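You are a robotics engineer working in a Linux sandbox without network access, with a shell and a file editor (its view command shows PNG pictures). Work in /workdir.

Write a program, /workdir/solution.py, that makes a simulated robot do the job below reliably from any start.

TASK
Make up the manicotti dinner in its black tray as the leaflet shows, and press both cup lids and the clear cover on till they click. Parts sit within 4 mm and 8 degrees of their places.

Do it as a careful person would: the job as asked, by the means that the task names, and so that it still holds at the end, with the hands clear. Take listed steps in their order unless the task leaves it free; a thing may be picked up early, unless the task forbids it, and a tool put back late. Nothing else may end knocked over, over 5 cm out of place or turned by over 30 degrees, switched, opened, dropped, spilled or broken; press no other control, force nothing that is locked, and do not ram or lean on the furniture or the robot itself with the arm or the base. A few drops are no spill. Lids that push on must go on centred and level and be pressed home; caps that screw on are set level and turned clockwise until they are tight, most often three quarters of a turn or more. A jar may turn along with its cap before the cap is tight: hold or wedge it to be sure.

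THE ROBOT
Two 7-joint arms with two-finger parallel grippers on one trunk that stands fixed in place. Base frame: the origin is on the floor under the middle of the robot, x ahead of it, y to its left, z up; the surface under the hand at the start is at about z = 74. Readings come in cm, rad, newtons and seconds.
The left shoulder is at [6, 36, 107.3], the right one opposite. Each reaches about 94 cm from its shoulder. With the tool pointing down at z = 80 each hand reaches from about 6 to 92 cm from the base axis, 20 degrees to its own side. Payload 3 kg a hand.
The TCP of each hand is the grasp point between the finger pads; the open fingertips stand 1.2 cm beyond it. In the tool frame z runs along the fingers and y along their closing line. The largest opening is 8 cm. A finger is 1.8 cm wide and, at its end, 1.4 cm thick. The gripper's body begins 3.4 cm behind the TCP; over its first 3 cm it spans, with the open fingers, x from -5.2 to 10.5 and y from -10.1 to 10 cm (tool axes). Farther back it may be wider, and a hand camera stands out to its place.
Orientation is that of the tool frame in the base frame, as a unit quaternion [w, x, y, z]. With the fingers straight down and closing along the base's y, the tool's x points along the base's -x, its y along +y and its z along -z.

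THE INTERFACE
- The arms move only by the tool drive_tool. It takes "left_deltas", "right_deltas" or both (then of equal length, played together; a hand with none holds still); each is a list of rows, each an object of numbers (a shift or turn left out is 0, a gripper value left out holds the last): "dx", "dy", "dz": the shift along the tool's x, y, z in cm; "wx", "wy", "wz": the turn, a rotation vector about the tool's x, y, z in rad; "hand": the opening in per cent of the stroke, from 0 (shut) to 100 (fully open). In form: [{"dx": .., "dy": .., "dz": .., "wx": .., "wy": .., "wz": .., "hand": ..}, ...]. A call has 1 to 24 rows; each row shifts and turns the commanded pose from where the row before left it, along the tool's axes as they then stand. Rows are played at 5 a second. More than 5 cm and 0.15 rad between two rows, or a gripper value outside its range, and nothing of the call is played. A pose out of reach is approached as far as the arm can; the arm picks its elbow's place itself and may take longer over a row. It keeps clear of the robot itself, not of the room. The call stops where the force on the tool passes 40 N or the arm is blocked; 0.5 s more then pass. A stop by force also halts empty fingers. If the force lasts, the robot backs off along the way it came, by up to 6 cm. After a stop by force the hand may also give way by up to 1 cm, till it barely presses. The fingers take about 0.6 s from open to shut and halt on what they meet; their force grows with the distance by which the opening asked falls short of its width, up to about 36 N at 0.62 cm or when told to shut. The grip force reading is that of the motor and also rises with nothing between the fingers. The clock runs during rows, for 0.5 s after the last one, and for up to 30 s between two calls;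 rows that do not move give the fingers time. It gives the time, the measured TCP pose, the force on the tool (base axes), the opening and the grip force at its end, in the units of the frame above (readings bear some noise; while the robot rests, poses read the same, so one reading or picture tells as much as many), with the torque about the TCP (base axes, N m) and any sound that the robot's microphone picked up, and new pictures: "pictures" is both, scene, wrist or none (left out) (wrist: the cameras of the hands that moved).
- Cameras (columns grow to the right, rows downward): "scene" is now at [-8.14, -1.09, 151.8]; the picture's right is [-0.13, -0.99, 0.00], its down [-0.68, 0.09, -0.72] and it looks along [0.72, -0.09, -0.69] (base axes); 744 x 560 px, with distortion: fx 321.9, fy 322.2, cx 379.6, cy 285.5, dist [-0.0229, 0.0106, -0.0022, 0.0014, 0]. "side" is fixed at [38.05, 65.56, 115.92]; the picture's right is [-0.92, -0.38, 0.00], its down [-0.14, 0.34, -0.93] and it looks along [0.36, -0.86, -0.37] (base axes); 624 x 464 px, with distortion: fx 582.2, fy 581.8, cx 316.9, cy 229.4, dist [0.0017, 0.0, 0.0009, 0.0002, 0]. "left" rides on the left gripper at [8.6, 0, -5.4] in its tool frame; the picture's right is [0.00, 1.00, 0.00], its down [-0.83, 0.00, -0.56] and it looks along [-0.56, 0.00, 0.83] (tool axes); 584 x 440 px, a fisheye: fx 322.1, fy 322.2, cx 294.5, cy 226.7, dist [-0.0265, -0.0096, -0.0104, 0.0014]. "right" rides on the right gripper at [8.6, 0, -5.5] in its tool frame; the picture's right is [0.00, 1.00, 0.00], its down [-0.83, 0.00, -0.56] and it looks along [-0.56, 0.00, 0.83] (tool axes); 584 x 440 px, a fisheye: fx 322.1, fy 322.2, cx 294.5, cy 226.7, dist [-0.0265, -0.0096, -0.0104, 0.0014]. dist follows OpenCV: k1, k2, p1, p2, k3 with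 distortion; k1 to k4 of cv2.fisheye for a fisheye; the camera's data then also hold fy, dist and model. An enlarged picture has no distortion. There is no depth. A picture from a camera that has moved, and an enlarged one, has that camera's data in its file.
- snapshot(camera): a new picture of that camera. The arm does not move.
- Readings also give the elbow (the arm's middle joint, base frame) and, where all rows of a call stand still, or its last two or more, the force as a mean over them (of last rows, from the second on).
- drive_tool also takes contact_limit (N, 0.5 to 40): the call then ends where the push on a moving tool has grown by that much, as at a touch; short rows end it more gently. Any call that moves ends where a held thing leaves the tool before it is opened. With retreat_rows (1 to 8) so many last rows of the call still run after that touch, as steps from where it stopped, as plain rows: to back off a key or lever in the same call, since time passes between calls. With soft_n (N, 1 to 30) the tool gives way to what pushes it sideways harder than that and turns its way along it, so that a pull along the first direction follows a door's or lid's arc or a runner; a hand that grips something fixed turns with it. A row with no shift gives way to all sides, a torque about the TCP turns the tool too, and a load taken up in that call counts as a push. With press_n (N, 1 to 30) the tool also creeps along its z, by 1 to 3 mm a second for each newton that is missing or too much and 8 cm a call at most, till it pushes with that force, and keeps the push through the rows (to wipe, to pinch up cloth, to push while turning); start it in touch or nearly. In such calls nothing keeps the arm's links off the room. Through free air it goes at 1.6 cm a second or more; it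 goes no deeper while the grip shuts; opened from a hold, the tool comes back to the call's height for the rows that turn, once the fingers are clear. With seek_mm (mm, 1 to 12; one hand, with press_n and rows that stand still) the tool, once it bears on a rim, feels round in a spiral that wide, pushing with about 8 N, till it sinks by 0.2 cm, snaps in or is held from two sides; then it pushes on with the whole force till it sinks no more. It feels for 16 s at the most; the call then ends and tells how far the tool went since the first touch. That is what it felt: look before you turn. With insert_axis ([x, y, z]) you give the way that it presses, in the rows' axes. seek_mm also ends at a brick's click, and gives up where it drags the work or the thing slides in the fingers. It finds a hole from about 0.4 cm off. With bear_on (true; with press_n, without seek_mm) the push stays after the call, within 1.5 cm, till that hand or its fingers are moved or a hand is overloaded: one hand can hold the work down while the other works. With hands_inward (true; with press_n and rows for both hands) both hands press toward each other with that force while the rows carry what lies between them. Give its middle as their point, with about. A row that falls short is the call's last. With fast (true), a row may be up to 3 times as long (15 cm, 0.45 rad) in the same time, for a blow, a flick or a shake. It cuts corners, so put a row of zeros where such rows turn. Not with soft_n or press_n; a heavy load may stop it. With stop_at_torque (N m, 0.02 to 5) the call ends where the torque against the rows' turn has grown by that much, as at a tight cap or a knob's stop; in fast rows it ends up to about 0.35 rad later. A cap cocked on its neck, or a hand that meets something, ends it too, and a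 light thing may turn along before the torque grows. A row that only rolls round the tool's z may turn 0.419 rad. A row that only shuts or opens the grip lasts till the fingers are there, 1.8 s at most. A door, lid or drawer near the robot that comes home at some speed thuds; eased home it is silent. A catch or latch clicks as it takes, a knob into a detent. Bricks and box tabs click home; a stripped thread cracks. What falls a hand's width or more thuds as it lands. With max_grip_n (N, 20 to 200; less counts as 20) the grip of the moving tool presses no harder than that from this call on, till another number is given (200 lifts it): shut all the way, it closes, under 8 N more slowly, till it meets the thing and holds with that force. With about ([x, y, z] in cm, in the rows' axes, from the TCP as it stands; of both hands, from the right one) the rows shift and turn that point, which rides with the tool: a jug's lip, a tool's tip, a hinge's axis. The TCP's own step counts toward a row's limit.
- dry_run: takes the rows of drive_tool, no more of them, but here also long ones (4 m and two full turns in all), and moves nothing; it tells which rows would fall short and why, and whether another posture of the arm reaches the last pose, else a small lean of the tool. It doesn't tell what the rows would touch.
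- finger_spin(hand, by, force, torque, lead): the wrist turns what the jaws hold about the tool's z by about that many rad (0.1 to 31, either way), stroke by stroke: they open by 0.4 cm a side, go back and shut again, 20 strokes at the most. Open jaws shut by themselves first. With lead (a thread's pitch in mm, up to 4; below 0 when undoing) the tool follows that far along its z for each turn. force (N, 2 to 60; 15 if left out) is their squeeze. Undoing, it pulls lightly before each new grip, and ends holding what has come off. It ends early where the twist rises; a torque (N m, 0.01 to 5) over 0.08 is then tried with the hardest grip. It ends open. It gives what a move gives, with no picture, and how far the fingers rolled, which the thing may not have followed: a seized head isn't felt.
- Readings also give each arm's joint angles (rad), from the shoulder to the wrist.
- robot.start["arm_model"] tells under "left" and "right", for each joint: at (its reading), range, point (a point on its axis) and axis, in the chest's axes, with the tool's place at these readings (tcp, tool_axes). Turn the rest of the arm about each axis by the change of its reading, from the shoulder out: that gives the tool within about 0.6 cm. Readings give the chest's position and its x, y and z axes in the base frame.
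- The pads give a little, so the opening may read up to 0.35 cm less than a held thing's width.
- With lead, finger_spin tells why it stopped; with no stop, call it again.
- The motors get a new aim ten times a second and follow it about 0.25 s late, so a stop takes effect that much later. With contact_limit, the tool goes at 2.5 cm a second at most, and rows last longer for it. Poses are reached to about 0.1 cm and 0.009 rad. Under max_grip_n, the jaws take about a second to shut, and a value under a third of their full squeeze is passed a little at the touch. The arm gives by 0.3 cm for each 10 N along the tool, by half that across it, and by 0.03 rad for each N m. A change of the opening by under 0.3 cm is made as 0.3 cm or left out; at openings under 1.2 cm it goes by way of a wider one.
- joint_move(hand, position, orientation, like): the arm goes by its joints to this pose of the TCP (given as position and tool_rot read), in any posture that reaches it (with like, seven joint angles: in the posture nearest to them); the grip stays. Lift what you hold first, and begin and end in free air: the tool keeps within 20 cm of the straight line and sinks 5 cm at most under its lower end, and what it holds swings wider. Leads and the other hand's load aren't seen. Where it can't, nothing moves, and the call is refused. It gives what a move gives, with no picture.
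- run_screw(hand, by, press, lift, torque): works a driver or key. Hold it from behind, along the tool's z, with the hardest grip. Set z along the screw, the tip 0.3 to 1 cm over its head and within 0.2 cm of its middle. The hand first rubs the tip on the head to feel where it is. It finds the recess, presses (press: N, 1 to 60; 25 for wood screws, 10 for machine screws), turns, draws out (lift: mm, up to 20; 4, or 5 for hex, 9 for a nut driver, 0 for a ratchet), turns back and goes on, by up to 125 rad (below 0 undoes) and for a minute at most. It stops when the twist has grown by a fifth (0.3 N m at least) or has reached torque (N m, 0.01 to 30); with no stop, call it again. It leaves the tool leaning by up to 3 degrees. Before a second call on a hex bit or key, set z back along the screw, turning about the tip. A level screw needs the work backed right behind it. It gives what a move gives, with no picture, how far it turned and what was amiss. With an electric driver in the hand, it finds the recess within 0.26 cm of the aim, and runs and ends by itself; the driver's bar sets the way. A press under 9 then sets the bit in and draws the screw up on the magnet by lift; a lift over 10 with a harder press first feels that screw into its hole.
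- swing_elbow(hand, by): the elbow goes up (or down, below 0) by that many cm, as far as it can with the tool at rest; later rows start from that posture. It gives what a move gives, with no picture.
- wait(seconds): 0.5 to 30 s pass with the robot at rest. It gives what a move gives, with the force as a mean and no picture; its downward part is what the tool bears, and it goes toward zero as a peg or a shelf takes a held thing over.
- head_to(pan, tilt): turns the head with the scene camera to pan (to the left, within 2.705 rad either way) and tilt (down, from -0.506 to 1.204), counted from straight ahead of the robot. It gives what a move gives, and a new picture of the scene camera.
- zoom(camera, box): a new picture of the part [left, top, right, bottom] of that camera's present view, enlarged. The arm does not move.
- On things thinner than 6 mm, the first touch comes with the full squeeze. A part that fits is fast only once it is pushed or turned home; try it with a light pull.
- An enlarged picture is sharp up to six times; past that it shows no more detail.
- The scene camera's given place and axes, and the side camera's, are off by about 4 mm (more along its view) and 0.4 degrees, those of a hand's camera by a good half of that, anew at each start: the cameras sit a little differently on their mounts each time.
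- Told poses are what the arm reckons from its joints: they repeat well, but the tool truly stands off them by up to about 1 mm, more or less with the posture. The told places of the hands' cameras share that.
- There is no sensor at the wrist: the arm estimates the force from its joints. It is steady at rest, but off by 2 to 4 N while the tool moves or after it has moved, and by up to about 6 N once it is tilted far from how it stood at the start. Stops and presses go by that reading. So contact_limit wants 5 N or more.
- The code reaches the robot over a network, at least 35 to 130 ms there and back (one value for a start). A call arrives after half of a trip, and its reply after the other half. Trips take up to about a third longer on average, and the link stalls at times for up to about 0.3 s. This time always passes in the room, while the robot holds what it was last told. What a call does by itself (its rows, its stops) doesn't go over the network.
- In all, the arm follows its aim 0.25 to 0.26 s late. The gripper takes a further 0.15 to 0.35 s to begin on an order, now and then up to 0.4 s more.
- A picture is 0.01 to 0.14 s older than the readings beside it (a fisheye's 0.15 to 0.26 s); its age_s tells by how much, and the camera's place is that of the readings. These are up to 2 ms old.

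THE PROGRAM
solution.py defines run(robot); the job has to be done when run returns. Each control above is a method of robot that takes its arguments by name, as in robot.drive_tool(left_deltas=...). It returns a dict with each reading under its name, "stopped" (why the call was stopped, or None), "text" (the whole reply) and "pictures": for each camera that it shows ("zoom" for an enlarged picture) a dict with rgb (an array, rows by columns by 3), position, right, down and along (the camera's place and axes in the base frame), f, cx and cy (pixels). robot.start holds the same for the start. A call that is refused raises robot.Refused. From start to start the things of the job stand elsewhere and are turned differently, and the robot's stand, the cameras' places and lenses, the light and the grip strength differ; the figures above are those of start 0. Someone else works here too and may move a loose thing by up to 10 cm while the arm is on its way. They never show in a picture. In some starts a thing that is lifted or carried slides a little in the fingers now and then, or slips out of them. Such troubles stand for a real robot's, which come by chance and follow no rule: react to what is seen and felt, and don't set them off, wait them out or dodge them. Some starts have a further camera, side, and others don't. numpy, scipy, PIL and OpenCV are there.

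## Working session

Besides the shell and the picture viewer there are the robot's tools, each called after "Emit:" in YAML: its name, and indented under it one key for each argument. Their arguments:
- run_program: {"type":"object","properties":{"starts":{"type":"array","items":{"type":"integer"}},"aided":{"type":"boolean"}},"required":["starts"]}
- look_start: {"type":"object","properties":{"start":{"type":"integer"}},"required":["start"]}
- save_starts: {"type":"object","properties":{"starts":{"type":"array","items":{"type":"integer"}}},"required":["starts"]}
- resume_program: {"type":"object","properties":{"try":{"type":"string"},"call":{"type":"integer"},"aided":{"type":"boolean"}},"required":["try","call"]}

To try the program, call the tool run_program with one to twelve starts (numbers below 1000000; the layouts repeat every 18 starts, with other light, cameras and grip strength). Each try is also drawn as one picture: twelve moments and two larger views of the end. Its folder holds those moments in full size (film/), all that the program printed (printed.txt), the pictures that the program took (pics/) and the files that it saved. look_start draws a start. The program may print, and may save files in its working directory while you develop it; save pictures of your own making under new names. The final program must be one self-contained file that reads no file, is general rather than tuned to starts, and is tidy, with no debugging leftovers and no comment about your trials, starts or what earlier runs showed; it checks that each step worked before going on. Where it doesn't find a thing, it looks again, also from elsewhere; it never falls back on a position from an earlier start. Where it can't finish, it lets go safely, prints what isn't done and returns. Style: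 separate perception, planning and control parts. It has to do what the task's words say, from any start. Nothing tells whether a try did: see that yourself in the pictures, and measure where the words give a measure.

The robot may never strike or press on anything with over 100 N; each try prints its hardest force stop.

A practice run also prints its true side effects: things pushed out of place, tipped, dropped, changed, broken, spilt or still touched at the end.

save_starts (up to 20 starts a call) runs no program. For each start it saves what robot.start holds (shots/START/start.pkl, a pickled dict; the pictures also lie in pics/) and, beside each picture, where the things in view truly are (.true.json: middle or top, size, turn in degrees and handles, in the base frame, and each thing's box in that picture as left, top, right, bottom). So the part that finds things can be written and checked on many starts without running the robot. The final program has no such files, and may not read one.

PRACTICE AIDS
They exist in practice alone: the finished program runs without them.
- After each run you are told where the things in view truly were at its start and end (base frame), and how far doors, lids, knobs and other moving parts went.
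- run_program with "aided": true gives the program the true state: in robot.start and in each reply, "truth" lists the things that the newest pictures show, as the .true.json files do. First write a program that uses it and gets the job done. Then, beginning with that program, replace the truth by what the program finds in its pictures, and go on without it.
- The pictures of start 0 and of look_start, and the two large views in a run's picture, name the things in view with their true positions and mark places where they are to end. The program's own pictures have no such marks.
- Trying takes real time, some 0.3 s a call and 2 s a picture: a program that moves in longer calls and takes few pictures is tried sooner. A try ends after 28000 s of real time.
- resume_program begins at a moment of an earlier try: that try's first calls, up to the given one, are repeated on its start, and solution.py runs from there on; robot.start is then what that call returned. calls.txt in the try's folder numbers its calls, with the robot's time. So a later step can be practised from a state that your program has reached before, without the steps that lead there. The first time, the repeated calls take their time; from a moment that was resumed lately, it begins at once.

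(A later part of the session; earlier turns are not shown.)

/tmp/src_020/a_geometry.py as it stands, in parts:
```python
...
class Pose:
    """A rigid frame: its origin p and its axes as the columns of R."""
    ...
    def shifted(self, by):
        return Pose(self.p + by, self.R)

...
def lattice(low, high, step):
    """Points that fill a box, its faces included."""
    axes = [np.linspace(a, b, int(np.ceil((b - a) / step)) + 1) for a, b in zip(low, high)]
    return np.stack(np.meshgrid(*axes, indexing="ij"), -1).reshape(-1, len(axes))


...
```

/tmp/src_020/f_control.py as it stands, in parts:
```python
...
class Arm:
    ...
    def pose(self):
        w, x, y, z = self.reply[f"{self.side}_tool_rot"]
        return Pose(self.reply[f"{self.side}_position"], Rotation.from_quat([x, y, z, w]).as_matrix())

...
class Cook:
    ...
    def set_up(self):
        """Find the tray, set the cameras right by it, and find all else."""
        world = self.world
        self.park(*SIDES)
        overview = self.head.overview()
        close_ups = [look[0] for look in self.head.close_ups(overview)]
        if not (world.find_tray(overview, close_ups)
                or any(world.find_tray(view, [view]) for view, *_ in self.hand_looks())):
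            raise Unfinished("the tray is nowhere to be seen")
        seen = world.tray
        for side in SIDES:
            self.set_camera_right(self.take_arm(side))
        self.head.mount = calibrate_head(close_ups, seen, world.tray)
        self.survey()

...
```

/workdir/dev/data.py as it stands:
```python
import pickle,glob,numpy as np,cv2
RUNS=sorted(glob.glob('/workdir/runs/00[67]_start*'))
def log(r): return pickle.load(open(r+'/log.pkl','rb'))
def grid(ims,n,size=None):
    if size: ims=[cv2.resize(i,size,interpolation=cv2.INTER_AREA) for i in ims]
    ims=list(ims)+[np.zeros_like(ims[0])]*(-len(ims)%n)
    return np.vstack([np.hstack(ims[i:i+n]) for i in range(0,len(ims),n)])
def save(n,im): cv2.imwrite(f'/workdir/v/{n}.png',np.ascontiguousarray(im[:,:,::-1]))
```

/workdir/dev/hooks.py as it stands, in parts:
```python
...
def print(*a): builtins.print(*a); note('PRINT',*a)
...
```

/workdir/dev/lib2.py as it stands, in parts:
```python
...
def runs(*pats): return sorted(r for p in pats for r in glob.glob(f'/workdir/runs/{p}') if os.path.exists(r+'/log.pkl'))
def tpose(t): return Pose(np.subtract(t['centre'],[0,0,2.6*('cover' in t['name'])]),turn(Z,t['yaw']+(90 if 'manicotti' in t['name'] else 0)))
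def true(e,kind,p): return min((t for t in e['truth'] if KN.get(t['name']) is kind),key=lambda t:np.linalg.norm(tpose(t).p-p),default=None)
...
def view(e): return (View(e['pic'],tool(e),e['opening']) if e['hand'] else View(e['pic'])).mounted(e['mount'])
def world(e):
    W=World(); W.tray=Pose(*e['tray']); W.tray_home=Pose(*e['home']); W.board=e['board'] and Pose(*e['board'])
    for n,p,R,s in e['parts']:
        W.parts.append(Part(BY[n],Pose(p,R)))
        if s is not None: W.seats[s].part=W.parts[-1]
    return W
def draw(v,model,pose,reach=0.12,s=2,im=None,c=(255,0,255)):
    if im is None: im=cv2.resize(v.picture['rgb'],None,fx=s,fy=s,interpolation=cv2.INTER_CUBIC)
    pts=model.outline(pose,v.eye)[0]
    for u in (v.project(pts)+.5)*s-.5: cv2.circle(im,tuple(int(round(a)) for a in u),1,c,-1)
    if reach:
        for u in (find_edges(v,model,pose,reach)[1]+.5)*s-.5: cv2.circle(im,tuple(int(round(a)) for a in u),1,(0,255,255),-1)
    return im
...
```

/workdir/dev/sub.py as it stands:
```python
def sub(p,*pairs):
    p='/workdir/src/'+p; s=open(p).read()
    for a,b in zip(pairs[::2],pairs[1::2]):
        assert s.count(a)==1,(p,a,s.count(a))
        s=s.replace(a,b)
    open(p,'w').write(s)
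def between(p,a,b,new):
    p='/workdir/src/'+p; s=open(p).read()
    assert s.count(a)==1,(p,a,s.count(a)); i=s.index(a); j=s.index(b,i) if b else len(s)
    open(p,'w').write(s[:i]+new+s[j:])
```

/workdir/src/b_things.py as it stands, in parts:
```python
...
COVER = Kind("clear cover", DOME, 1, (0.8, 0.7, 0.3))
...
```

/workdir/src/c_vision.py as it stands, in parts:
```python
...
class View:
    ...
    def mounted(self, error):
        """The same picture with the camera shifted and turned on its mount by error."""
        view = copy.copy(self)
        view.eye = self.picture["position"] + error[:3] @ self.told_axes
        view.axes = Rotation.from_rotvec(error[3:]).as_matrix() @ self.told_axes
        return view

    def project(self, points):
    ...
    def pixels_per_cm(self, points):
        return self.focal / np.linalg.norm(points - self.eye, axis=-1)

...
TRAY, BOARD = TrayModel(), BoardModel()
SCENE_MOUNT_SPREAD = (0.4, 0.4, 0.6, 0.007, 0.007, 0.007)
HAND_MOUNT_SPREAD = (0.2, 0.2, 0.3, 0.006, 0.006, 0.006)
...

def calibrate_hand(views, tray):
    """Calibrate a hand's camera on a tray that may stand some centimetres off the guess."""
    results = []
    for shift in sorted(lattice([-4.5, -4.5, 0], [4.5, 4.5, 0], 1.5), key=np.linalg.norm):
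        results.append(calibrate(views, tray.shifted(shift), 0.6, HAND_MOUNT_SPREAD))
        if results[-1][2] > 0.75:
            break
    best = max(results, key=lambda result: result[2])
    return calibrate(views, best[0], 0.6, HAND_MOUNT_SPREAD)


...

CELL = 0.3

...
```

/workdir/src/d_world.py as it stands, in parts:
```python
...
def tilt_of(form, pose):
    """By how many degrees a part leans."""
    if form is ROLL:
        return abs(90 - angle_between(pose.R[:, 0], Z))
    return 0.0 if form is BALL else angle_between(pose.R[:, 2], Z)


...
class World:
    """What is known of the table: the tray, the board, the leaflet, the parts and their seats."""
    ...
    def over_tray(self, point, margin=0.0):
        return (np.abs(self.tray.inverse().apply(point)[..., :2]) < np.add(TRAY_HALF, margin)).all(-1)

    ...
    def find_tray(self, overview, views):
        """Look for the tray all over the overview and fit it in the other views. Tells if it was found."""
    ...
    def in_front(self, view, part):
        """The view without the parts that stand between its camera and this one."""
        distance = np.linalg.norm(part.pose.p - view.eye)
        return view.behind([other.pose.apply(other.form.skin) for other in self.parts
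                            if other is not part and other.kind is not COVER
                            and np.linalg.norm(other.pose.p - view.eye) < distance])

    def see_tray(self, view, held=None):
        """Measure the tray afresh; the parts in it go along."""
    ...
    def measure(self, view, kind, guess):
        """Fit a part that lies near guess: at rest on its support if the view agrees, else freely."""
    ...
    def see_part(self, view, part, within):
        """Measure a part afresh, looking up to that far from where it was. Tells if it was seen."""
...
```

```bash
cd /workdir && head -20 runs/020_start37/out.txt | cut -c1-200; cat > /tmp/hc.py <<'EOF'
exec(open('/workdir/dev/lib2.py').read())
L=log('/workdir/runs/020_start37')[:14]
ov=view(L[0]); cu=[view(e) for e in L[1:4]]
W=World(); W.find_tray(ov,cu); print(W.tray.p,W.tray.yaw)
T=Pose(*L[11]['tray']); print(T.p,T.yaw,L[11]['mount'])
a=draw(cu[1],TRAY,W.tray,0,s=1); b=draw(cu[1].mounted(L[11]['mount']),TRAY,T,0,s=1); c=draw(cu[1],TRAY,T,0,s=1)
save('hc',np.hstack([cv2.resize(x[100:480,300:744],None,fx=1.1,fy=1.1) for x in (a,b,c)]))
EOF
OPENBLAS_NUM_THREADS=1 timeout 200 python /tmp/hc.py
```

```text
[15 23s] calibrate [ 77.56 -14.03  74.  ] -0.07 [ 0.13 -0.08  0.16] [ 0.11 -0.09  0.05] q0.96
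[15 23s] calibrate [ 77.56 -14.03  74.  ] -0.11 [ 0.14 -0.08  0.16] [ 0.11 -0.08  0.03] q0.96
[25 42s] calibrate [ 77.6  -13.98  74.  ] -0.10 [ 0.07  0.03 -0.09] [-0.03 -0.26 -0.15] q0.95
[25 42s] calibrate [ 77.6  -13.98  74.  ] -0.09 [ 0.07  0.03 -0.09] [-0.03 -0.26 -0.15] q0.95
[25 42s] calibrate [ 77.6  -13.98  74.  ] -0.09 [ 0.1  -0.07  1.11] [-0.01  0.05  0.06] q0.42
[30 47s]   loose clear cover [ 86.98 -42.86  74.  ] ERR [ 1.98 -0.06  0.  ] yaw -0.1 tilt 0.0/0 BIG
[30 47s]   loose cup lid [ 65.08 -18.82  74.5 ] ERR [1.78 0.08 0.  ] yaw 0.0 tilt 0.0/0 BIG
[30 47s]   loose cup lid [ 63.82 -10.43  74.5 ] ERR [1.82 0.07 0.  ] yaw 0.0 tilt 0.0/0 BIG
[30 47s]   loose marinara cup [66.13 19.99 77.  ] ERR [ 1.93 -0.01  0.  ] yaw 0.0 tilt 0.0/0 BIG
[30 47s]   loose pesto cup [66.02 10.39 77.  ] ERR [ 1.92 -0.01  0.  ] yaw 0.0 tilt 0.0/0 BIG
[30 47s]   loose spinach manicotti [85.76  7.34 76.55] ERR [ 2.06  0.04 -0.05] yaw 0.0 tilt 0.0/0 BIG
[30 47s]   loose spinach manicotti [85.78 12.56 76.55] ERR [ 2.08  0.06 -0.05] yaw 0.1 tilt 0.0/0 BIG
[30 47s]   loose cheese manicotti [85.93 17.75 76.55] ERR [ 2.13  0.05 -0.05] yaw -0.2 tilt 0.0/0 BIG
[30 47s]   loose cheese manicotti [85.97 22.95 76.55] ERR [ 2.17  0.05 -0.05] yaw -0.1 tilt 0.0/0 BIG
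[30 47s]   loose meatball [75.1  15.18 76.9 ] ERR [ 2.1  -0.02  0.  ] yaw 0.0 tilt 0.0/0 BIG
[30 47s]   loose meatball [74.43  8.37 76.9 ] ERR [ 2.03 -0.03  0.  ] yaw 0.0 tilt 0.0/0 BIG
[30 47s]   loose meatball [74.53 21.99 76.9 ] ERR [ 2.03 -0.01  0.  ] yaw 0.0 tilt 0.0/0 BIG
[33 58s]   see close_in 14 spinach manicotti 11.0 True [83.74  7.32 76.53] -2 moved [-2.02 -0.02 -0.02] ERR [ 0.04  0.02 -0.07] yaw -0.2 tilt 0.0/0 
[33 58s]   see close_in 14 spinach manicotti 0 True [84.89 12.41 76.55] -5 moved [-0.89 -0.15  0.  ] ERR [ 1.19 -0.09 -0.05] yaw -0.8 tilt 0.0/0 BIG
[36 61s]   see close_in 15 spinach manicotti 3.0 True [83.81  7.31 76.52] -2 moved [ 0.07 -0.01 -0.  ] ERR [ 0.11  0.01 -0.08] yaw 0.2 tilt 0.0/0 
[ 78.59 -13.85  74.  ] -0.2516735819637472
[ 77.6  -13.98  74.  ] -0.09475263573310103 [ 0.1  -0.07  1.11 -0.    0.    0.  ]
```

View /workdir/v/hc.png

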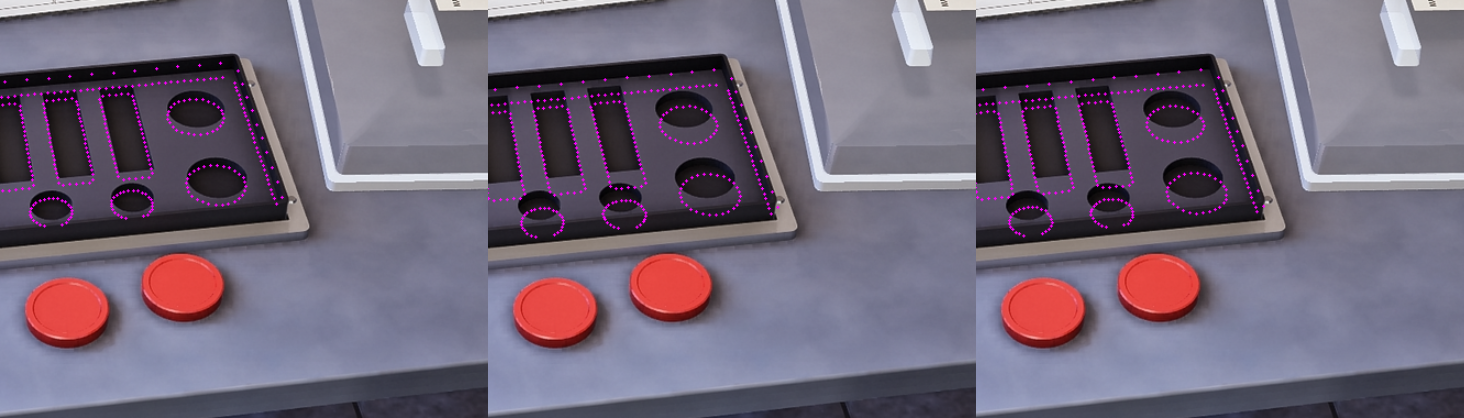

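```bash
cd /workdir && for r in runs/011* runs/016* runs/020*; do grep calibrate $r/out.txt | tail -1 | sed -E 's/.*(q[0-9.]+)/\1/' | tr '\n' ' '; done; echo; python - <<'EOF'
exec(open('/workdir/dev/sub.py').read())
between('c_vision.py','def calibrate_hand(views, tray):','CELL = 0.3','''def best_calibration(attempt, starts, enough):
    """The best result of attempt over the starts, the smallest first; it stops at a quality that is enough."""
    results = []
    for start in sorted(starts, key=np.linalg.norm):
        results.append(attempt(start))
        if results[-1][2] > enough:
            break
    return max(results, key=lambda result: result[2])


def calibrate_hand(views, tray):
    """Calibrate a hand's camera on a tray that may stand some centimetres off the guess."""
    tray, _, _ = best_calibration(lambda shift: calibrate(views, tray.shifted(shift), 0.6, HAND_MOUNT_SPREAD),
                                  lattice([-4.5, -4.5, 0], [4.5, 4.5, 0], 1.5), 0.75)
    return calibrate(views, tray, 0.6, HAND_MOUNT_SPREAD)


def calibrate_head(views, tray):
    """The error of the mount of the scene camera, found on a tray whose pose is known."""
    starts = lattice([0, 0, 0, -0.024, -0.024, 0], [0, 0, 0, 0.024, 0.024, 0], 0.008)
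    return best_calibration(lambda mount: calibrate(views, tray, 1e-3, SCENE_MOUNT_SPREAD, mount), starts, 0.85)[1]


''')
sub('f_control.py','''        seen = world.tray
''','','calibrate_head(close_ups, seen, world.tray)','calibrate_head(close_ups, world.tray)')
EOF
cat > dev/reg_head.py <<'EOF'
exec(open('/workdir/dev/lib2.py').read())
for r in runs(*sys.argv[1].split(',')):
    L=log(r)[:20]; cu=[view(e) for e in L[1:4]]
    i=next((i for i,e in enumerate(L) if e['tag']=='survey'),None)
    if i is None: continue
    T=Pose(*L[i]['tray']); Q=[]; c0=calibrate
    def calibrate(*a):
        x=c0(*a); Q.append(round(float(x[2]),2)); return x
    t=time.time(); m=calibrate_head(cu,T); calibrate=c0
    print(r[-11:],'%.1fs'%(time.time()-t),len(Q),max(Q),sorted(set(Q))[-4:],m[:3],np.degrees(m[3:]),'d %.2f'%(np.linalg.norm(cu[1].mounted(m).project(T.p)-cu[1].mounted(L[i]['mount']).project(T.p))/cu[1].pixels_per_cm(T.p)))
EOF
OPENBLAS_NUM_THREADS=1 timeout 550 python dev/reg_head.py '020*,016*,011*,009*'
```

```text
q0.97 q0.97 q0.44 q0.97 q0.98 q0.97 q0.97 q0.97 q0.97 q0.97 q0.97 q0.97 q0.97 q0.97 q0.97 q0.97 q0.97 q0.97 q0.98 q0.98 q0.97 q0.42 q0.97 q0.97 
009_start16 0.1s 1 0.97 [0.97] [-0.11  0.24  0.83] [0.01 0.03 0.13] d 0.00
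009_start17 0.1s 1 0.98 [0.98] [-0.12  0.08 -0.56] [-0.39 -0.37 -0.1 ] d 0.00
009_start18 0.1s 1 0.97 [0.97] [ 0.05 -0.05  0.4 ] [ 0.2  -0.41  0.32] d 0.00
009_start19 0.2s 1 0.97 [0.97] [-0.31  0.51  0.09] [-0.27 -0.15  0.08] d 0.00
009_start20 0.2s 1 0.97 [0.97] [-0.04  0.3   0.69] [ 0.11  0.42 -0.14] d 0.00
009_start21 0.1s 1 0.98 [0.98] [-0.   -0.05 -0.78] [-0.14 -0.07  0.09] d 0.00
009_start22 0.1s 1 0.97 [0.97] [-0.16 -0.24  0.1 ] [-0.18 -0.1  -0.43] d 0.00
009_start23 0.1s 1 0.97 [0.97] [-0.19  0.01 -0.75] [ 0.2  -0.01 -0.29] d 0.00
009_start24 0.1s 1 0.97 [0.97] [-0.36  0.16 -0.03] [ 0.18  0.24 -0.01] d 0.00
009_start25 0.1s 1 0.97 [0.97] [-0.07 -0.15  0.31] [-0.34 -0.2  -0.57] d 0.00
011_start16 0.1s 1 0.97 [0.97] [-0.14  0.28  0.87] [-0.01  0.03  0.14] d 0.00
011_start18 0.1s 1 0.97 [0.97] [ 0.03 -0.05  0.39] [ 0.2  -0.4   0.31] d 0.00
011_start19 0.2s 2 0.97 [0.44, 0.97] [-0.06 -0.04  0.99] [-0.4  -0.58 -0.28] d 2.26
011_start25 0.1s 1 0.97 [0.97] [-0.07 -0.15  0.29] [-0.33 -0.2  -0.56] d 0.00
011_start26 0.1s 1 0.98 [0.98] [-0.18  0.29 -0.28] [ 0.14 -0.06  0.4 ] d 0.00
011_start27 0.1s 1 0.97 [0.97] [-0.13  0.27 -0.08] [ 0.09 -0.13 -0.48] d 0.00
011_start28 0.1s 1 0.97 [0.97] [ 0.06 -0.07  0.23] [-0.34 -0.49  0.04] d 0.00
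011_start29 0.1s 1 0.97 [0.97] [ 0.15  0.01 -0.51] [-0.14 -0.3   0.13] d 0.00
011_start30 0.1s 1 0.97 [0.97] [ 0.05  0.16 -0.23] [-0.04  0.19 -0.08] d 0.00
011_start31 0.1s 1 0.97 [0.97] [ 0.02 -0.19  0.02] [-0.15  0.23  0.03] d 0.00
011_start32 0.1s 1 0.97 [0.97] [-0.39  0.23 -0.79] [ 0.06 -0.13 -0.36] d 0.00
011_start33 0.1s 1 0.97 [0.97] [0.03 0.25 0.36] [ 0.13 -0.34  0.06] d 0.00
016_start16 0.1s 1 0.97 [0.97] [-0.15  0.27  0.87] [-0.01  0.04  0.14] d 0.00
016_start18 0.1s 1 0.97 [0.97] [ 0.04 -0.04  0.35] [ 0.2  -0.4   0.32] d 0.00
016_start19 0.2s 2 0.97 [0.43, 0.97] [-0.04 -0.04  0.99] [-0.4  -0.57 -0.27] d 0.00
016_start24 0.1s 1 0.97 [0.97] [-0.38  0.15 -0.07] [ 0.19  0.23 -0.01] d 0.00
016_start25 0.2s 1 0.97 [0.97] [-0.08 -0.14  0.3 ] [-0.34 -0.2  -0.56] d 0.00
016_start33 0.1s 1 0.97 [0.97] [0.02 0.26 0.36] [ 0.13 -0.33  0.06] d 0.00
020_start34 0.1s 1 0.98 [0.98] [-0.34 -0.27 -0.11] [ 0.03  0.06 -0.06] d 0.00
020_start35 0.1s 1 0.98 [0.98] [0.18 0.07 0.04] [ 0.19 -0.21 -0.07] d 0.00
020_start36 0.1s 1 0.97 [0.97] [ 0.13 -0.06 -0.57] [ 0.1  -0.4   0.18] d 0.00
020_start37 0.4s 3 0.98 [0.41, 0.42, 0.98] [ 0.06  0.45 -0.2 ] [ 0.38 -0.11  0.16] d 1.32
020_start38 0.1s 1 0.97 [0.97] [-0.26 -0.05  0.09] [-0.29  0.19  0.12] d 0.00
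020_start39 0.1s 1 0.97 [0.97] [-0.09 -0.   -0.95] [-0.07 -0.2  -0.45] d 0.00
```

```bash
cd /workdir && cat > dev/reg_near.py <<'EOF'
exec(open('/workdir/dev/lib2.py').read())
import collections
pats=sys.argv[1].split(','); only=sys.argv[2] if len(sys.argv)>2 else ''
S=collections.defaultdict(list); Q=collections.defaultdict(list); t0=time.time()
for r in runs(*pats):
    if r.endswith('009_start19'): continue
    L=log(r)
    for i,e in enumerate(L):
        cs=[c for c in e['calls'] if c[0]=='see_part' and c[2]]
        if not cs or not e['truth']: continue
        c=cs[0]; W=world(e); part=W.parts[c[1]]
        if only not in part.kind.name: continue
        v=view(e)
        if e['tag']=='check' and part.kind is not COVER: W.see_tray(v)
        part.pose=Pose(*c[3]); t1=time.time()
        ok=W.see_part(v,part,c[2]); t=true(e,part.kind,part.pose.p); dt=time.time()-t1
        if t is None: continue
        d=part.pose.p-tpose(t).p; where='tray' if W.over_tray(tpose(t).p) else 'out'
        tl=tilt_of(part.form,part.pose); q=W.measure(W.in_front(v,part),part.kind,part.pose)[1]
        if ok and np.linalg.norm(d)<2: S[part.kind.name,where].append(d); Q[part.kind.name,where].append(q)
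        if not ok or np.linalg.norm(d)>0.3 or tl>1: print(r[-11:],i,e['tag'],part.kind.name,ok,part.pose.p,'err',d,'tilt %.1f/%s q%.2f %.1fs'%(tl,t['tilt'],q,dt))
    del L
for k,d in sorted(S.items()): d=np.array(d); print(k,len(d),'sd',d.std(0),'max',np.abs(d).max(0),'q',np.percentile(Q[k],[0,10,50]))
print('%.0fs'%(time.time()-t0))
EOF
OPENBLAS_NUM_THREADS=1 timeout 570 python dev/reg_near.py '020*,016*'
```

```text
016_start25 31 close_in spinach manicotti True [80.9  14.08 76.51] err [ 0.3  -0.02 -0.09] tilt 0.0/0 q0.98 0.1s
016_start33 82 close_in clear cover True [ 80.74 -43.97  74.04] err [5.84 0.53 0.04] tilt 0.0/0 q0.47 5.5s
016_start33 83 close_in clear cover True [ 77.67 -44.24  74.01] err [2.77 0.26 0.01] tilt 0.0/0 q0.62 0.3s
020_start34 97 free cup lid True [ 75.61 -21.18  75.62] err [ 1.41  2.22 -2.58] tilt 8.0/9 q0.85 0.1s
020_start34 103 close_in cup lid True [ 74.12 -23.43  78.39] err [-0.08 -0.03  0.19] tilt 9.5/9 q0.98 0.1s
020_start34 104 close_in cup lid True [ 74.14 -23.42  78.35] err [-0.06 -0.02  0.15] tilt 9.3/9 q1.00 0.0s
020_start35 75 check pesto cup True [ 73.3  -23.48  76.74] err [-0.1   0.02  0.14] tilt 13.3/13 q0.77 0.0s
020_start35 76 close_in pesto cup True [ 73.29 -23.53  76.87] err [-0.11 -0.03  0.27] tilt 13.1/13 q0.85 0.0s
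020_start35 77 close_in pesto cup True [ 73.33 -23.51  76.77] err [-0.07 -0.01  0.17] tilt 13.2/13 q0.80 0.0s
020_start35 100 free cup lid True [ 67.14 -19.39  75.74] err [ 0.24  0.01 -0.26] tilt 7.2/34 q0.96 0.0s
020_start35 101 close_in cup lid True [ 66.83 -19.39  76.39] err [-0.07  0.01  0.39] tilt 16.5/34 q0.98 0.0s
020_start35 102 close_in cup lid True [ 66.94 -19.38  76.17] err [0.04 0.02 0.17] tilt 27.6/34 q0.97 0.1s
020_start36 98 close_in cup lid True [ 64.39 -24.03  74.95] err [ 0.09 -0.03  0.05] tilt 5.2/9 q0.99 0.0s
020_start36 99 close_in cup lid True [ 64.38 -24.03  74.89] err [ 0.08 -0.03 -0.01] tilt 9.4/9 q1.00 0.0s
020_start38 43 close_in spinach manicotti False [83.21 18.5  76.52] err [ 0.71 -3.   -0.08] tilt 0.0/174 q0.13 0.8s
020_start39 104 close_in clear cover False [ 70.99 -43.7   74.03] err [2.59 5.   0.03] tilt 0.0/0 q0.10 4.8s
('cheese manicotti', 'out') 79 sd [0.06 0.07 0.01] max [0.26 0.17 0.06] q [0.89 0.94 0.98]
('cheese manicotti', 'tray') 49 sd [0.07 0.06 0.03] max [0.2  0.14 0.1 ] q [0.77 0.83 0.96]
('clear cover', 'out') 30 sd [0.05 0.05 0.01] max [0.11 0.14 0.04] q [0.85 0.87 0.9 ]
('clear cover', 'tray') 7 sd [0.02 0.05 0.02] max [0.05 0.13 0.04] q [0.77 0.77 0.85]
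('cup lid', 'out') 49 sd [0.06 0.04 0.07] max [0.24 0.11 0.39] q [0.94 0.95 0.98]
('cup lid', 'tray') 25 sd [0.06 0.04 0.07] max [0.16 0.09 0.24] q [0.88 0.98 1.  ]
('marinara cup', 'out') 28 sd [0.04 0.06 0.01] max [0.1  0.11 0.03] q [0.78 0.8  0.87]
('marinara cup', 'tray') 10 sd [0.06 0.05 0.03] max [0.09 0.12 0.07] q [0.65 0.71 0.81]
('meatball', 'out') 71 sd [0.05 0.07 0.01] max [0.15 0.15 0.03] q [0.82 0.87 0.96]
('meatball', 'tray') 54 sd [0.07 0.08 0.04] max [0.17 0.24 0.1 ] q [0.6  0.7  0.81]
('pesto cup', 'out') 30 sd [0.06 0.04 0.01] max [0.16 0.1  0.02] q [0.67 0.71 0.84]
('pesto cup', 'tray') 14 sd [0.06 0.05 0.07] max [0.14 0.08 0.27] q [0.77 0.78 0.84]
('spinach manicotti', 'out') 60 sd [0.07 0.08 0.01] max [0.3  0.23 0.1 ] q [0.74 0.82 0.88]
('spinach manicotti', 'tray') 80 sd [0.06 0.06 0.03] max [0.22 0.18 0.1 ] q [0.74 0.83 0.9 ]
113s
```

```bash
cd /workdir && wc -l src/*.py && cat dev/build.sh && cat src/a_geometry.py src/b_things.py
```

```text
  111 src/a_geometry.py
  153 src/b_things.py
  412 src/c_vision.py
  309 src/d_world.py
  239 src/e_planning.py
  412 src/f_control.py
 1636 total
#!/bin/sh
# usage: build.sh [extra files appended]
cd /workdir && cat src/[a-f]*.py "$@" > solution.py && python -c "import solution" && wc -l solution.py
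"""Make up the manicotti dinner in its tray and press the lids and the cover on.

Lengths are in cm and poses in the robot's base frame unless a name says otherwise.
The file has five parts: geometry, the things of the job, perception, planning and control.
"""
import copy
import itertools
from dataclasses import dataclass

import cv2
import numpy as np
from scipy.spatial import ConvexHull, cKDTree
from scipy.spatial.transform import Rotation

# ======================================================================================
# Geometry
# ======================================================================================

X, Y, Z = np.eye(3)


def unit(v):
    return v / np.maximum(np.linalg.norm(v, axis=-1, keepdims=True), 1e-12)


def turn(axis, degrees):
    return Rotation.from_rotvec(np.radians(degrees) * axis).as_matrix()


def swing(start, end):
    """The shortest turn that brings one direction to another."""
    return turn(unit(np.cross(start, end)), angle_between(start, end))


def angle_between(a, b):
    return np.degrees(np.arccos(np.clip(a @ b, -1, 1)))


def ramp(value, zero, one):
    return np.clip((value - zero) / (one - zero), 0, 1)


class Pose:
    """A rigid frame: its origin p and its axes as the columns of R."""

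    def __init__(self, p=(0, 0, 0), R=np.eye(3)):
        self.p = np.array(p, float)
        self.R = np.array(R, float)

    def __matmul__(self, other):
        return Pose(self.apply(other.p), self.R @ other.R)

    def inverse(self):
        return Pose(-self.p @ self.R, self.R.T)

    def apply(self, points):
        return points @ self.R.T + self.p

    def shifted(self, by):
        return Pose(self.p + by, self.R)

    def nudged(self, change, axes=np.eye(3)):
        """Shifted by change[:3] and turned about its origin by change[3:], both along axes."""
        spin = Rotation.from_rotvec(axes @ change[3:]).as_matrix()
        return Pose(self.p + axes @ change[:3], spin @ self.R)

    def toward(self, other, share):
        """The pose that share of the way to another."""
        spin = Rotation.from_matrix(other.R @ self.R.T).as_rotvec()
        return self.nudged(share * np.append(other.p - self.p, spin))

    def gap(self, other):
        """The distance and the angle, in degrees, to another pose."""
        return np.linalg.norm(other.p - self.p), np.degrees(Rotation.from_matrix(other.R @ self.R.T).magnitude())

    @property
    def yaw(self):
        return np.degrees(np.arctan2(self.R[1, 0], self.R[0, 0]))


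def circle(radius, count):
    angles = np.linspace(0, 2 * np.pi, count, endpoint=False)
    return radius * np.stack([np.cos(angles), np.sin(angles), np.zeros(count)], 1)


def lathe(profile, count=48):
    """Points on a body turned about z from (height, radius) pairs."""
    return np.vstack([circle(radius, count) + height * Z for height, radius in profile])


def lattice(low, high, step):
    """Points that fill a box, its faces included."""
    axes = [np.linspace(a, b, int(np.ceil((b - a) / step)) + 1) for a, b in zip(low, high)]
    return np.stack(np.meshgrid(*axes, indexing="ij"), -1).reshape(-1, len(axes))


def slab(half, corner, *heights):
    """Points round a rectangle with rounded corners, at each of the heights."""
    arc = circle(corner, 16) @ turn(Z, 11.25).T
    return np.vstack([arc + np.sign(arc) * [half[0] - corner, half[1] - corner, 0] + z * Z for z in heights])


def rectangle(half_x, half_y, step, corner):
    """Points along the sides of a level rectangle, short of its corners, and their normals."""
    points, normals = [], []
    for normal, reach, span in ((X, half_x, half_y), (Y, half_y, half_x)):
        along = lattice([corner - span], [span - corner], step) * np.cross(Z, normal)
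        for side in (normal, -normal):
            points.append(along + reach * side)
            normals.append(np.tile(side, (len(along), 1)))
    return np.vstack(points), np.vstack(normals)


# ======================================================================================
# The things of the job and the robot
# ======================================================================================

TABLE_Z = 74.0
WORK_MIDDLE, WORK_HALF = np.array([74.0, -12.0, TABLE_Z]), np.array([24.0, 56.0])
BOARD_HALF, BOARD_THICKNESS = (16.0, 11.0), 1.2
BOARD_BODY = slab(BOARD_HALF, 0.3, 0, BOARD_THICKNESS)

# The tray's frame: origin on the table under its middle, x to its back, y to its left.
TRAY_HALF = (9.0, 13.75)
TRAY_WALL, TRAY_FLOOR, TRAY_DECK, TRAY_RIM = 0.25, 0.4, 1.2, 2.6
HOLDER_HALF, HOLDER_TOP = (10.6, 15.4), 0.9
TRAY_BODY = slab(TRAY_HALF, 0.5, HOLDER_TOP, TRAY_RIM)
SLOT_HALF, BALL_POCKET, CUP_POCKET = (5.125, 1.35), 1.56, 2.25
SLOTS = [np.array([2.6, 10.25 - 4.6 * i, 0]) for i in range(4)]
BALL_POCKETS = [np.array([-5.4, 9.45 - 6.1 * i, 0]) for i in range(3)]
CUP_POCKETS = [np.array([4.1, -9.45, 0]), np.array([-4.1, -9.45, 0])]
LEAFLET_ZONE = lattice([0, -22, 0], [10, 40, 0], 0.9) @ np.array([X + 1.2 * Z, Y, Z]) + 17.5 * X

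# The cover's frame: origin in the middle of its lower edge, x along it toward the label.
COVER_HALF, COVER_FLANGE, COVER_BAND = (14.24, 9.45), 0.92, 0.73
DOME_HALF, DOME_TOP = (13.0, 8.23), 3.62
LABEL = lattice([7.5, -7.7, DOME_TOP], [12.3, -3.5, DOME_TOP], 0.1)
HANDLE_TOP = 5.16
HANDLE = slab((3.56, 0.935), 0.35, 3.46, HANDLE_TOP)
SHELL = np.vstack([slab(COVER_HALF, 0.9, 0, COVER_FLANGE), slab(DOME_HALF, 0.7, DOME_TOP)])

# The other parts have their origin in their middle, z up and, if they are long, x along them.
ROLL_RADIUS, FILLING_RADIUS = 1.395, 1.145
SAUCE_RADIUS, SAUCE_TOP = 2.53, 1.6
ALONG_X = turn(Y, 90).T
LEANS_ALL_ROUND = tuple(turn(axis, 22) for axis in circle(1, 6))


@dataclass(frozen=True, eq=False)
class Form:
    """The shape of a part and the way to hold it."""

    skin: np.ndarray        # points that span its convex surface
    body: np.ndarray        # points all over it, to keep clear of
    foot: float             # height of its origin over what it rests on
    width: float            # between the pads
    level_within: float     # a measured tilt below this many degrees is taken for none
    leans: tuple            # turns by which it may lean when it has fallen on something
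    heights: tuple          # of the TCP over its origin in a grip, the safest first
    shifts: tuple = (0,)    # of the TCP from its middle toward the hand's camera
    spins: tuple = tuple(range(0, 360, 15))     # turns about the upright that leave it the same to the hand
    shut_to: float = 0.0    # the opening asked in a grip; a thin wall is only flexed a little
    squeeze: float = 200    # the most that the grip may press, in newtons


ROLL = Form(skin=lathe([(-5, ROLL_RADIUS), (5, ROLL_RADIUS)]) @ ALONG_X,
            body=lathe([(x, 1.35) for x in np.linspace(-5, 5, 17)], 20) @ ALONG_X,
            foot=1.35, width=2.7, level_within=2.2, leans=(turn(Y, 14), turn(Y, -14)),
            heights=(0.8, 1.3, 1.7), shifts=(0, 1.5, 2.5, 3.2, 3.6), spins=(0, 180))
BALL = Form(skin=lathe([(1.67 * np.sin(a), 1.76 * np.cos(a)) for a in np.linspace(-1.5, 1.5, 21)], 40),
            body=lathe([(1.7 * np.sin(a), 1.85 * np.cos(a)) for a in np.linspace(-1.5, 1.5, 11)], 20),
            foot=1.7, width=3.6, level_within=180, leans=(), heights=(0.45, 1.05, 1.5))
CUP = Form(skin=lathe([(-1.8, 2.01), (1.8, 2.57)]),
           body=lathe([(-1.8, 2.05), (-0.6, 2.25), (0.6, 2.42), (1.8, 2.6), (1.8, 1.8), (1.8, 0.9)], 28),
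           foot=1.8, width=5.1, level_within=4.5, leans=LEANS_ALL_ROUND, heights=(1.8,), shut_to=4.7, squeeze=20)
DISC = Form(skin=lathe([(-0.46, 2.91), (0.47, 2.91)]),
            body=lathe([(-0.5, 2.9), (0.5, 2.9), (0.5, 2.0), (0.5, 1.0)], 32),
            foot=0.5, width=5.75, level_within=4.0, leans=LEANS_ALL_ROUND, heights=(0.92,))
DOME = Form(skin=SHELL,
            body=np.vstack([rectangle(*COVER_HALF, 0.7, 0)[0] + z * Z for z in (0, COVER_FLANGE)]
                           + [lattice([-13, -8.2, DOME_TOP], [13, 8.2, DOME_TOP], 0.8),
                              lattice([-3.5, -0.9, 5.3], [3.5, 0.9, 5.3], 0.6)]),
            foot=0.0, width=1.8, level_within=0.9, leans=(turn(X, 13), turn(X, -13), turn(Y, 8), turn(Y, -8)),
            heights=(5.2,), shifts=(0, 1, 2), spins=(0, 180))


@dataclass(frozen=True, eq=False)
class Kind:
    """A kind of part and how it looks."""

    name: str
    form: Form
    count: int
    tone: tuple           # weights of log red, green and blue that set it off from its surroundings
    colour: tuple = ()    # middle and half range of its hue; ramps of its saturation and brightness


CHEESE = Kind("cheese manicotti", ROLL, 2, (0.7, 0.5, -1), ((44, 18), (0.08, 0.25), (50, 110)))
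SPINACH = Kind("spinach manicotti", ROLL, 2, (0.3, 0.7, -1), ((74, 24), (0.2, 0.45), (6, 16)))
MEATBALL = Kind("meatball", BALL, 3, (1.3, -1, -0.3), ((12, 16), (0.15, 0.4), (6, 16)))
MARINARA = Kind("marinara cup", CUP, 1, (1.3, 0.3, -1), ((24, 11), (0.35, 0.55), (50, 110)))
PESTO = Kind("pesto cup", CUP, 1, (0.5, 0.9, -1), ((74, 24), (0.3, 0.55), (10, 30)))
LID = Kind("cup lid", DISC, 2, (1, -0.7, -0.3), ((0, 8), (0.4, 0.6), (40, 90)))
COVER = Kind("clear cover", DOME, 1, (0.8, 0.7, 0.3))
KINDS = (COVER, LID, MARINARA, PESTO, SPINACH, CHEESE, MEATBALL)


@dataclass(eq=False)
class Part:
    kind: Kind
    pose: Pose

    @property
    def form(self):
        return self.kind.form


@dataclass(eq=False)
class Seat:
    """A place of the leaflet: what goes there, its pose in the tray's frame, what is in it."""

    name: str
    kind: Kind
    local: Pose
    clicks: bool = False
    under: object = None  # the seat that this one lies on
    part: Part = None


def leaflet_seats():
    """The leaflet's places in the order of its steps."""
    def in_pocket(name, kind, middle):
        return Seat(name, kind, Pose(middle + (TRAY_FLOOR + kind.form.foot) * Z))

    rolls = [in_pocket(f"slot {i + 1}", (CHEESE, SPINACH)[i % 2], SLOTS[i]) for i in (3, 2, 1, 0)]
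    balls = [in_pocket(f"round pocket {i + 1}", MEATBALL, BALL_POCKETS[i]) for i in (2, 1, 0)]
    cups = [in_pocket("front cup pocket", PESTO, CUP_POCKETS[1]),
            in_pocket("back cup pocket", MARINARA, CUP_POCKETS[0])]
    lids = [Seat(f"top of the {cup.kind.name}", LID, cup.local.shifted(1.75 * Z), True, cup) for cup in cups[::-1]]
    return rolls + balls + cups + lids + [Seat("tray's rim", COVER, Pose(2.05 * Z, turn(Z, -90)), True)]


SIDES = {"left": 1, "right": -1}
SHOULDER = {side: np.array([6.0, 36.0 * sign, 107.3]) for side, sign in SIDES.items()}
ARM_LENGTH, WRIST_OFFSET, WRIST_TO_TCP = 71.94, 8.8, 20.7
DOWN = np.diag([-1.0, 1.0, -1.0])
FULL_OPENING = 8.0

# A finger in the tool frame: z, and how far its two sides stand out from the pad's face.
FINGER = [(1.2, 0.0, 1.4), (-0.1, 0.0, 1.4), (-1.6, 0.9, 3.1), (-3.4, 1.0, 3.5)]
FINGER_HALF_WIDTH = 0.9
PALM_Z = -3.4
HAND_BOXES = np.array([[[-3.3, -10.2, -14], [3.3, 10.2, PALM_Z]],
                       [[-5.2, -5.0, -14], [0.0, 5.0, PALM_Z - 1]],
                       [[0.0, -2.6, -14], [10.2, 2.6, -4.6]]])

HAND_UNDERSIDE = np.vstack([lattice(low * [1, 1, 0] + high[2] * Z, high, 1.2) for low, high in HAND_BOXES])


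def hand_points(opening):
    """Points on the underside of the hand and of its fingers at that opening, in the tool's frame."""
    fingers = [[x, side * (opening / 2 + y), z] for side in (1, -1) for z, near, far in FINGER
               for y in (near, far) for x in (-FINGER_HALF_WIDTH, FINGER_HALF_WIDTH)]
    return np.vstack([fingers, HAND_UNDERSIDE])
```

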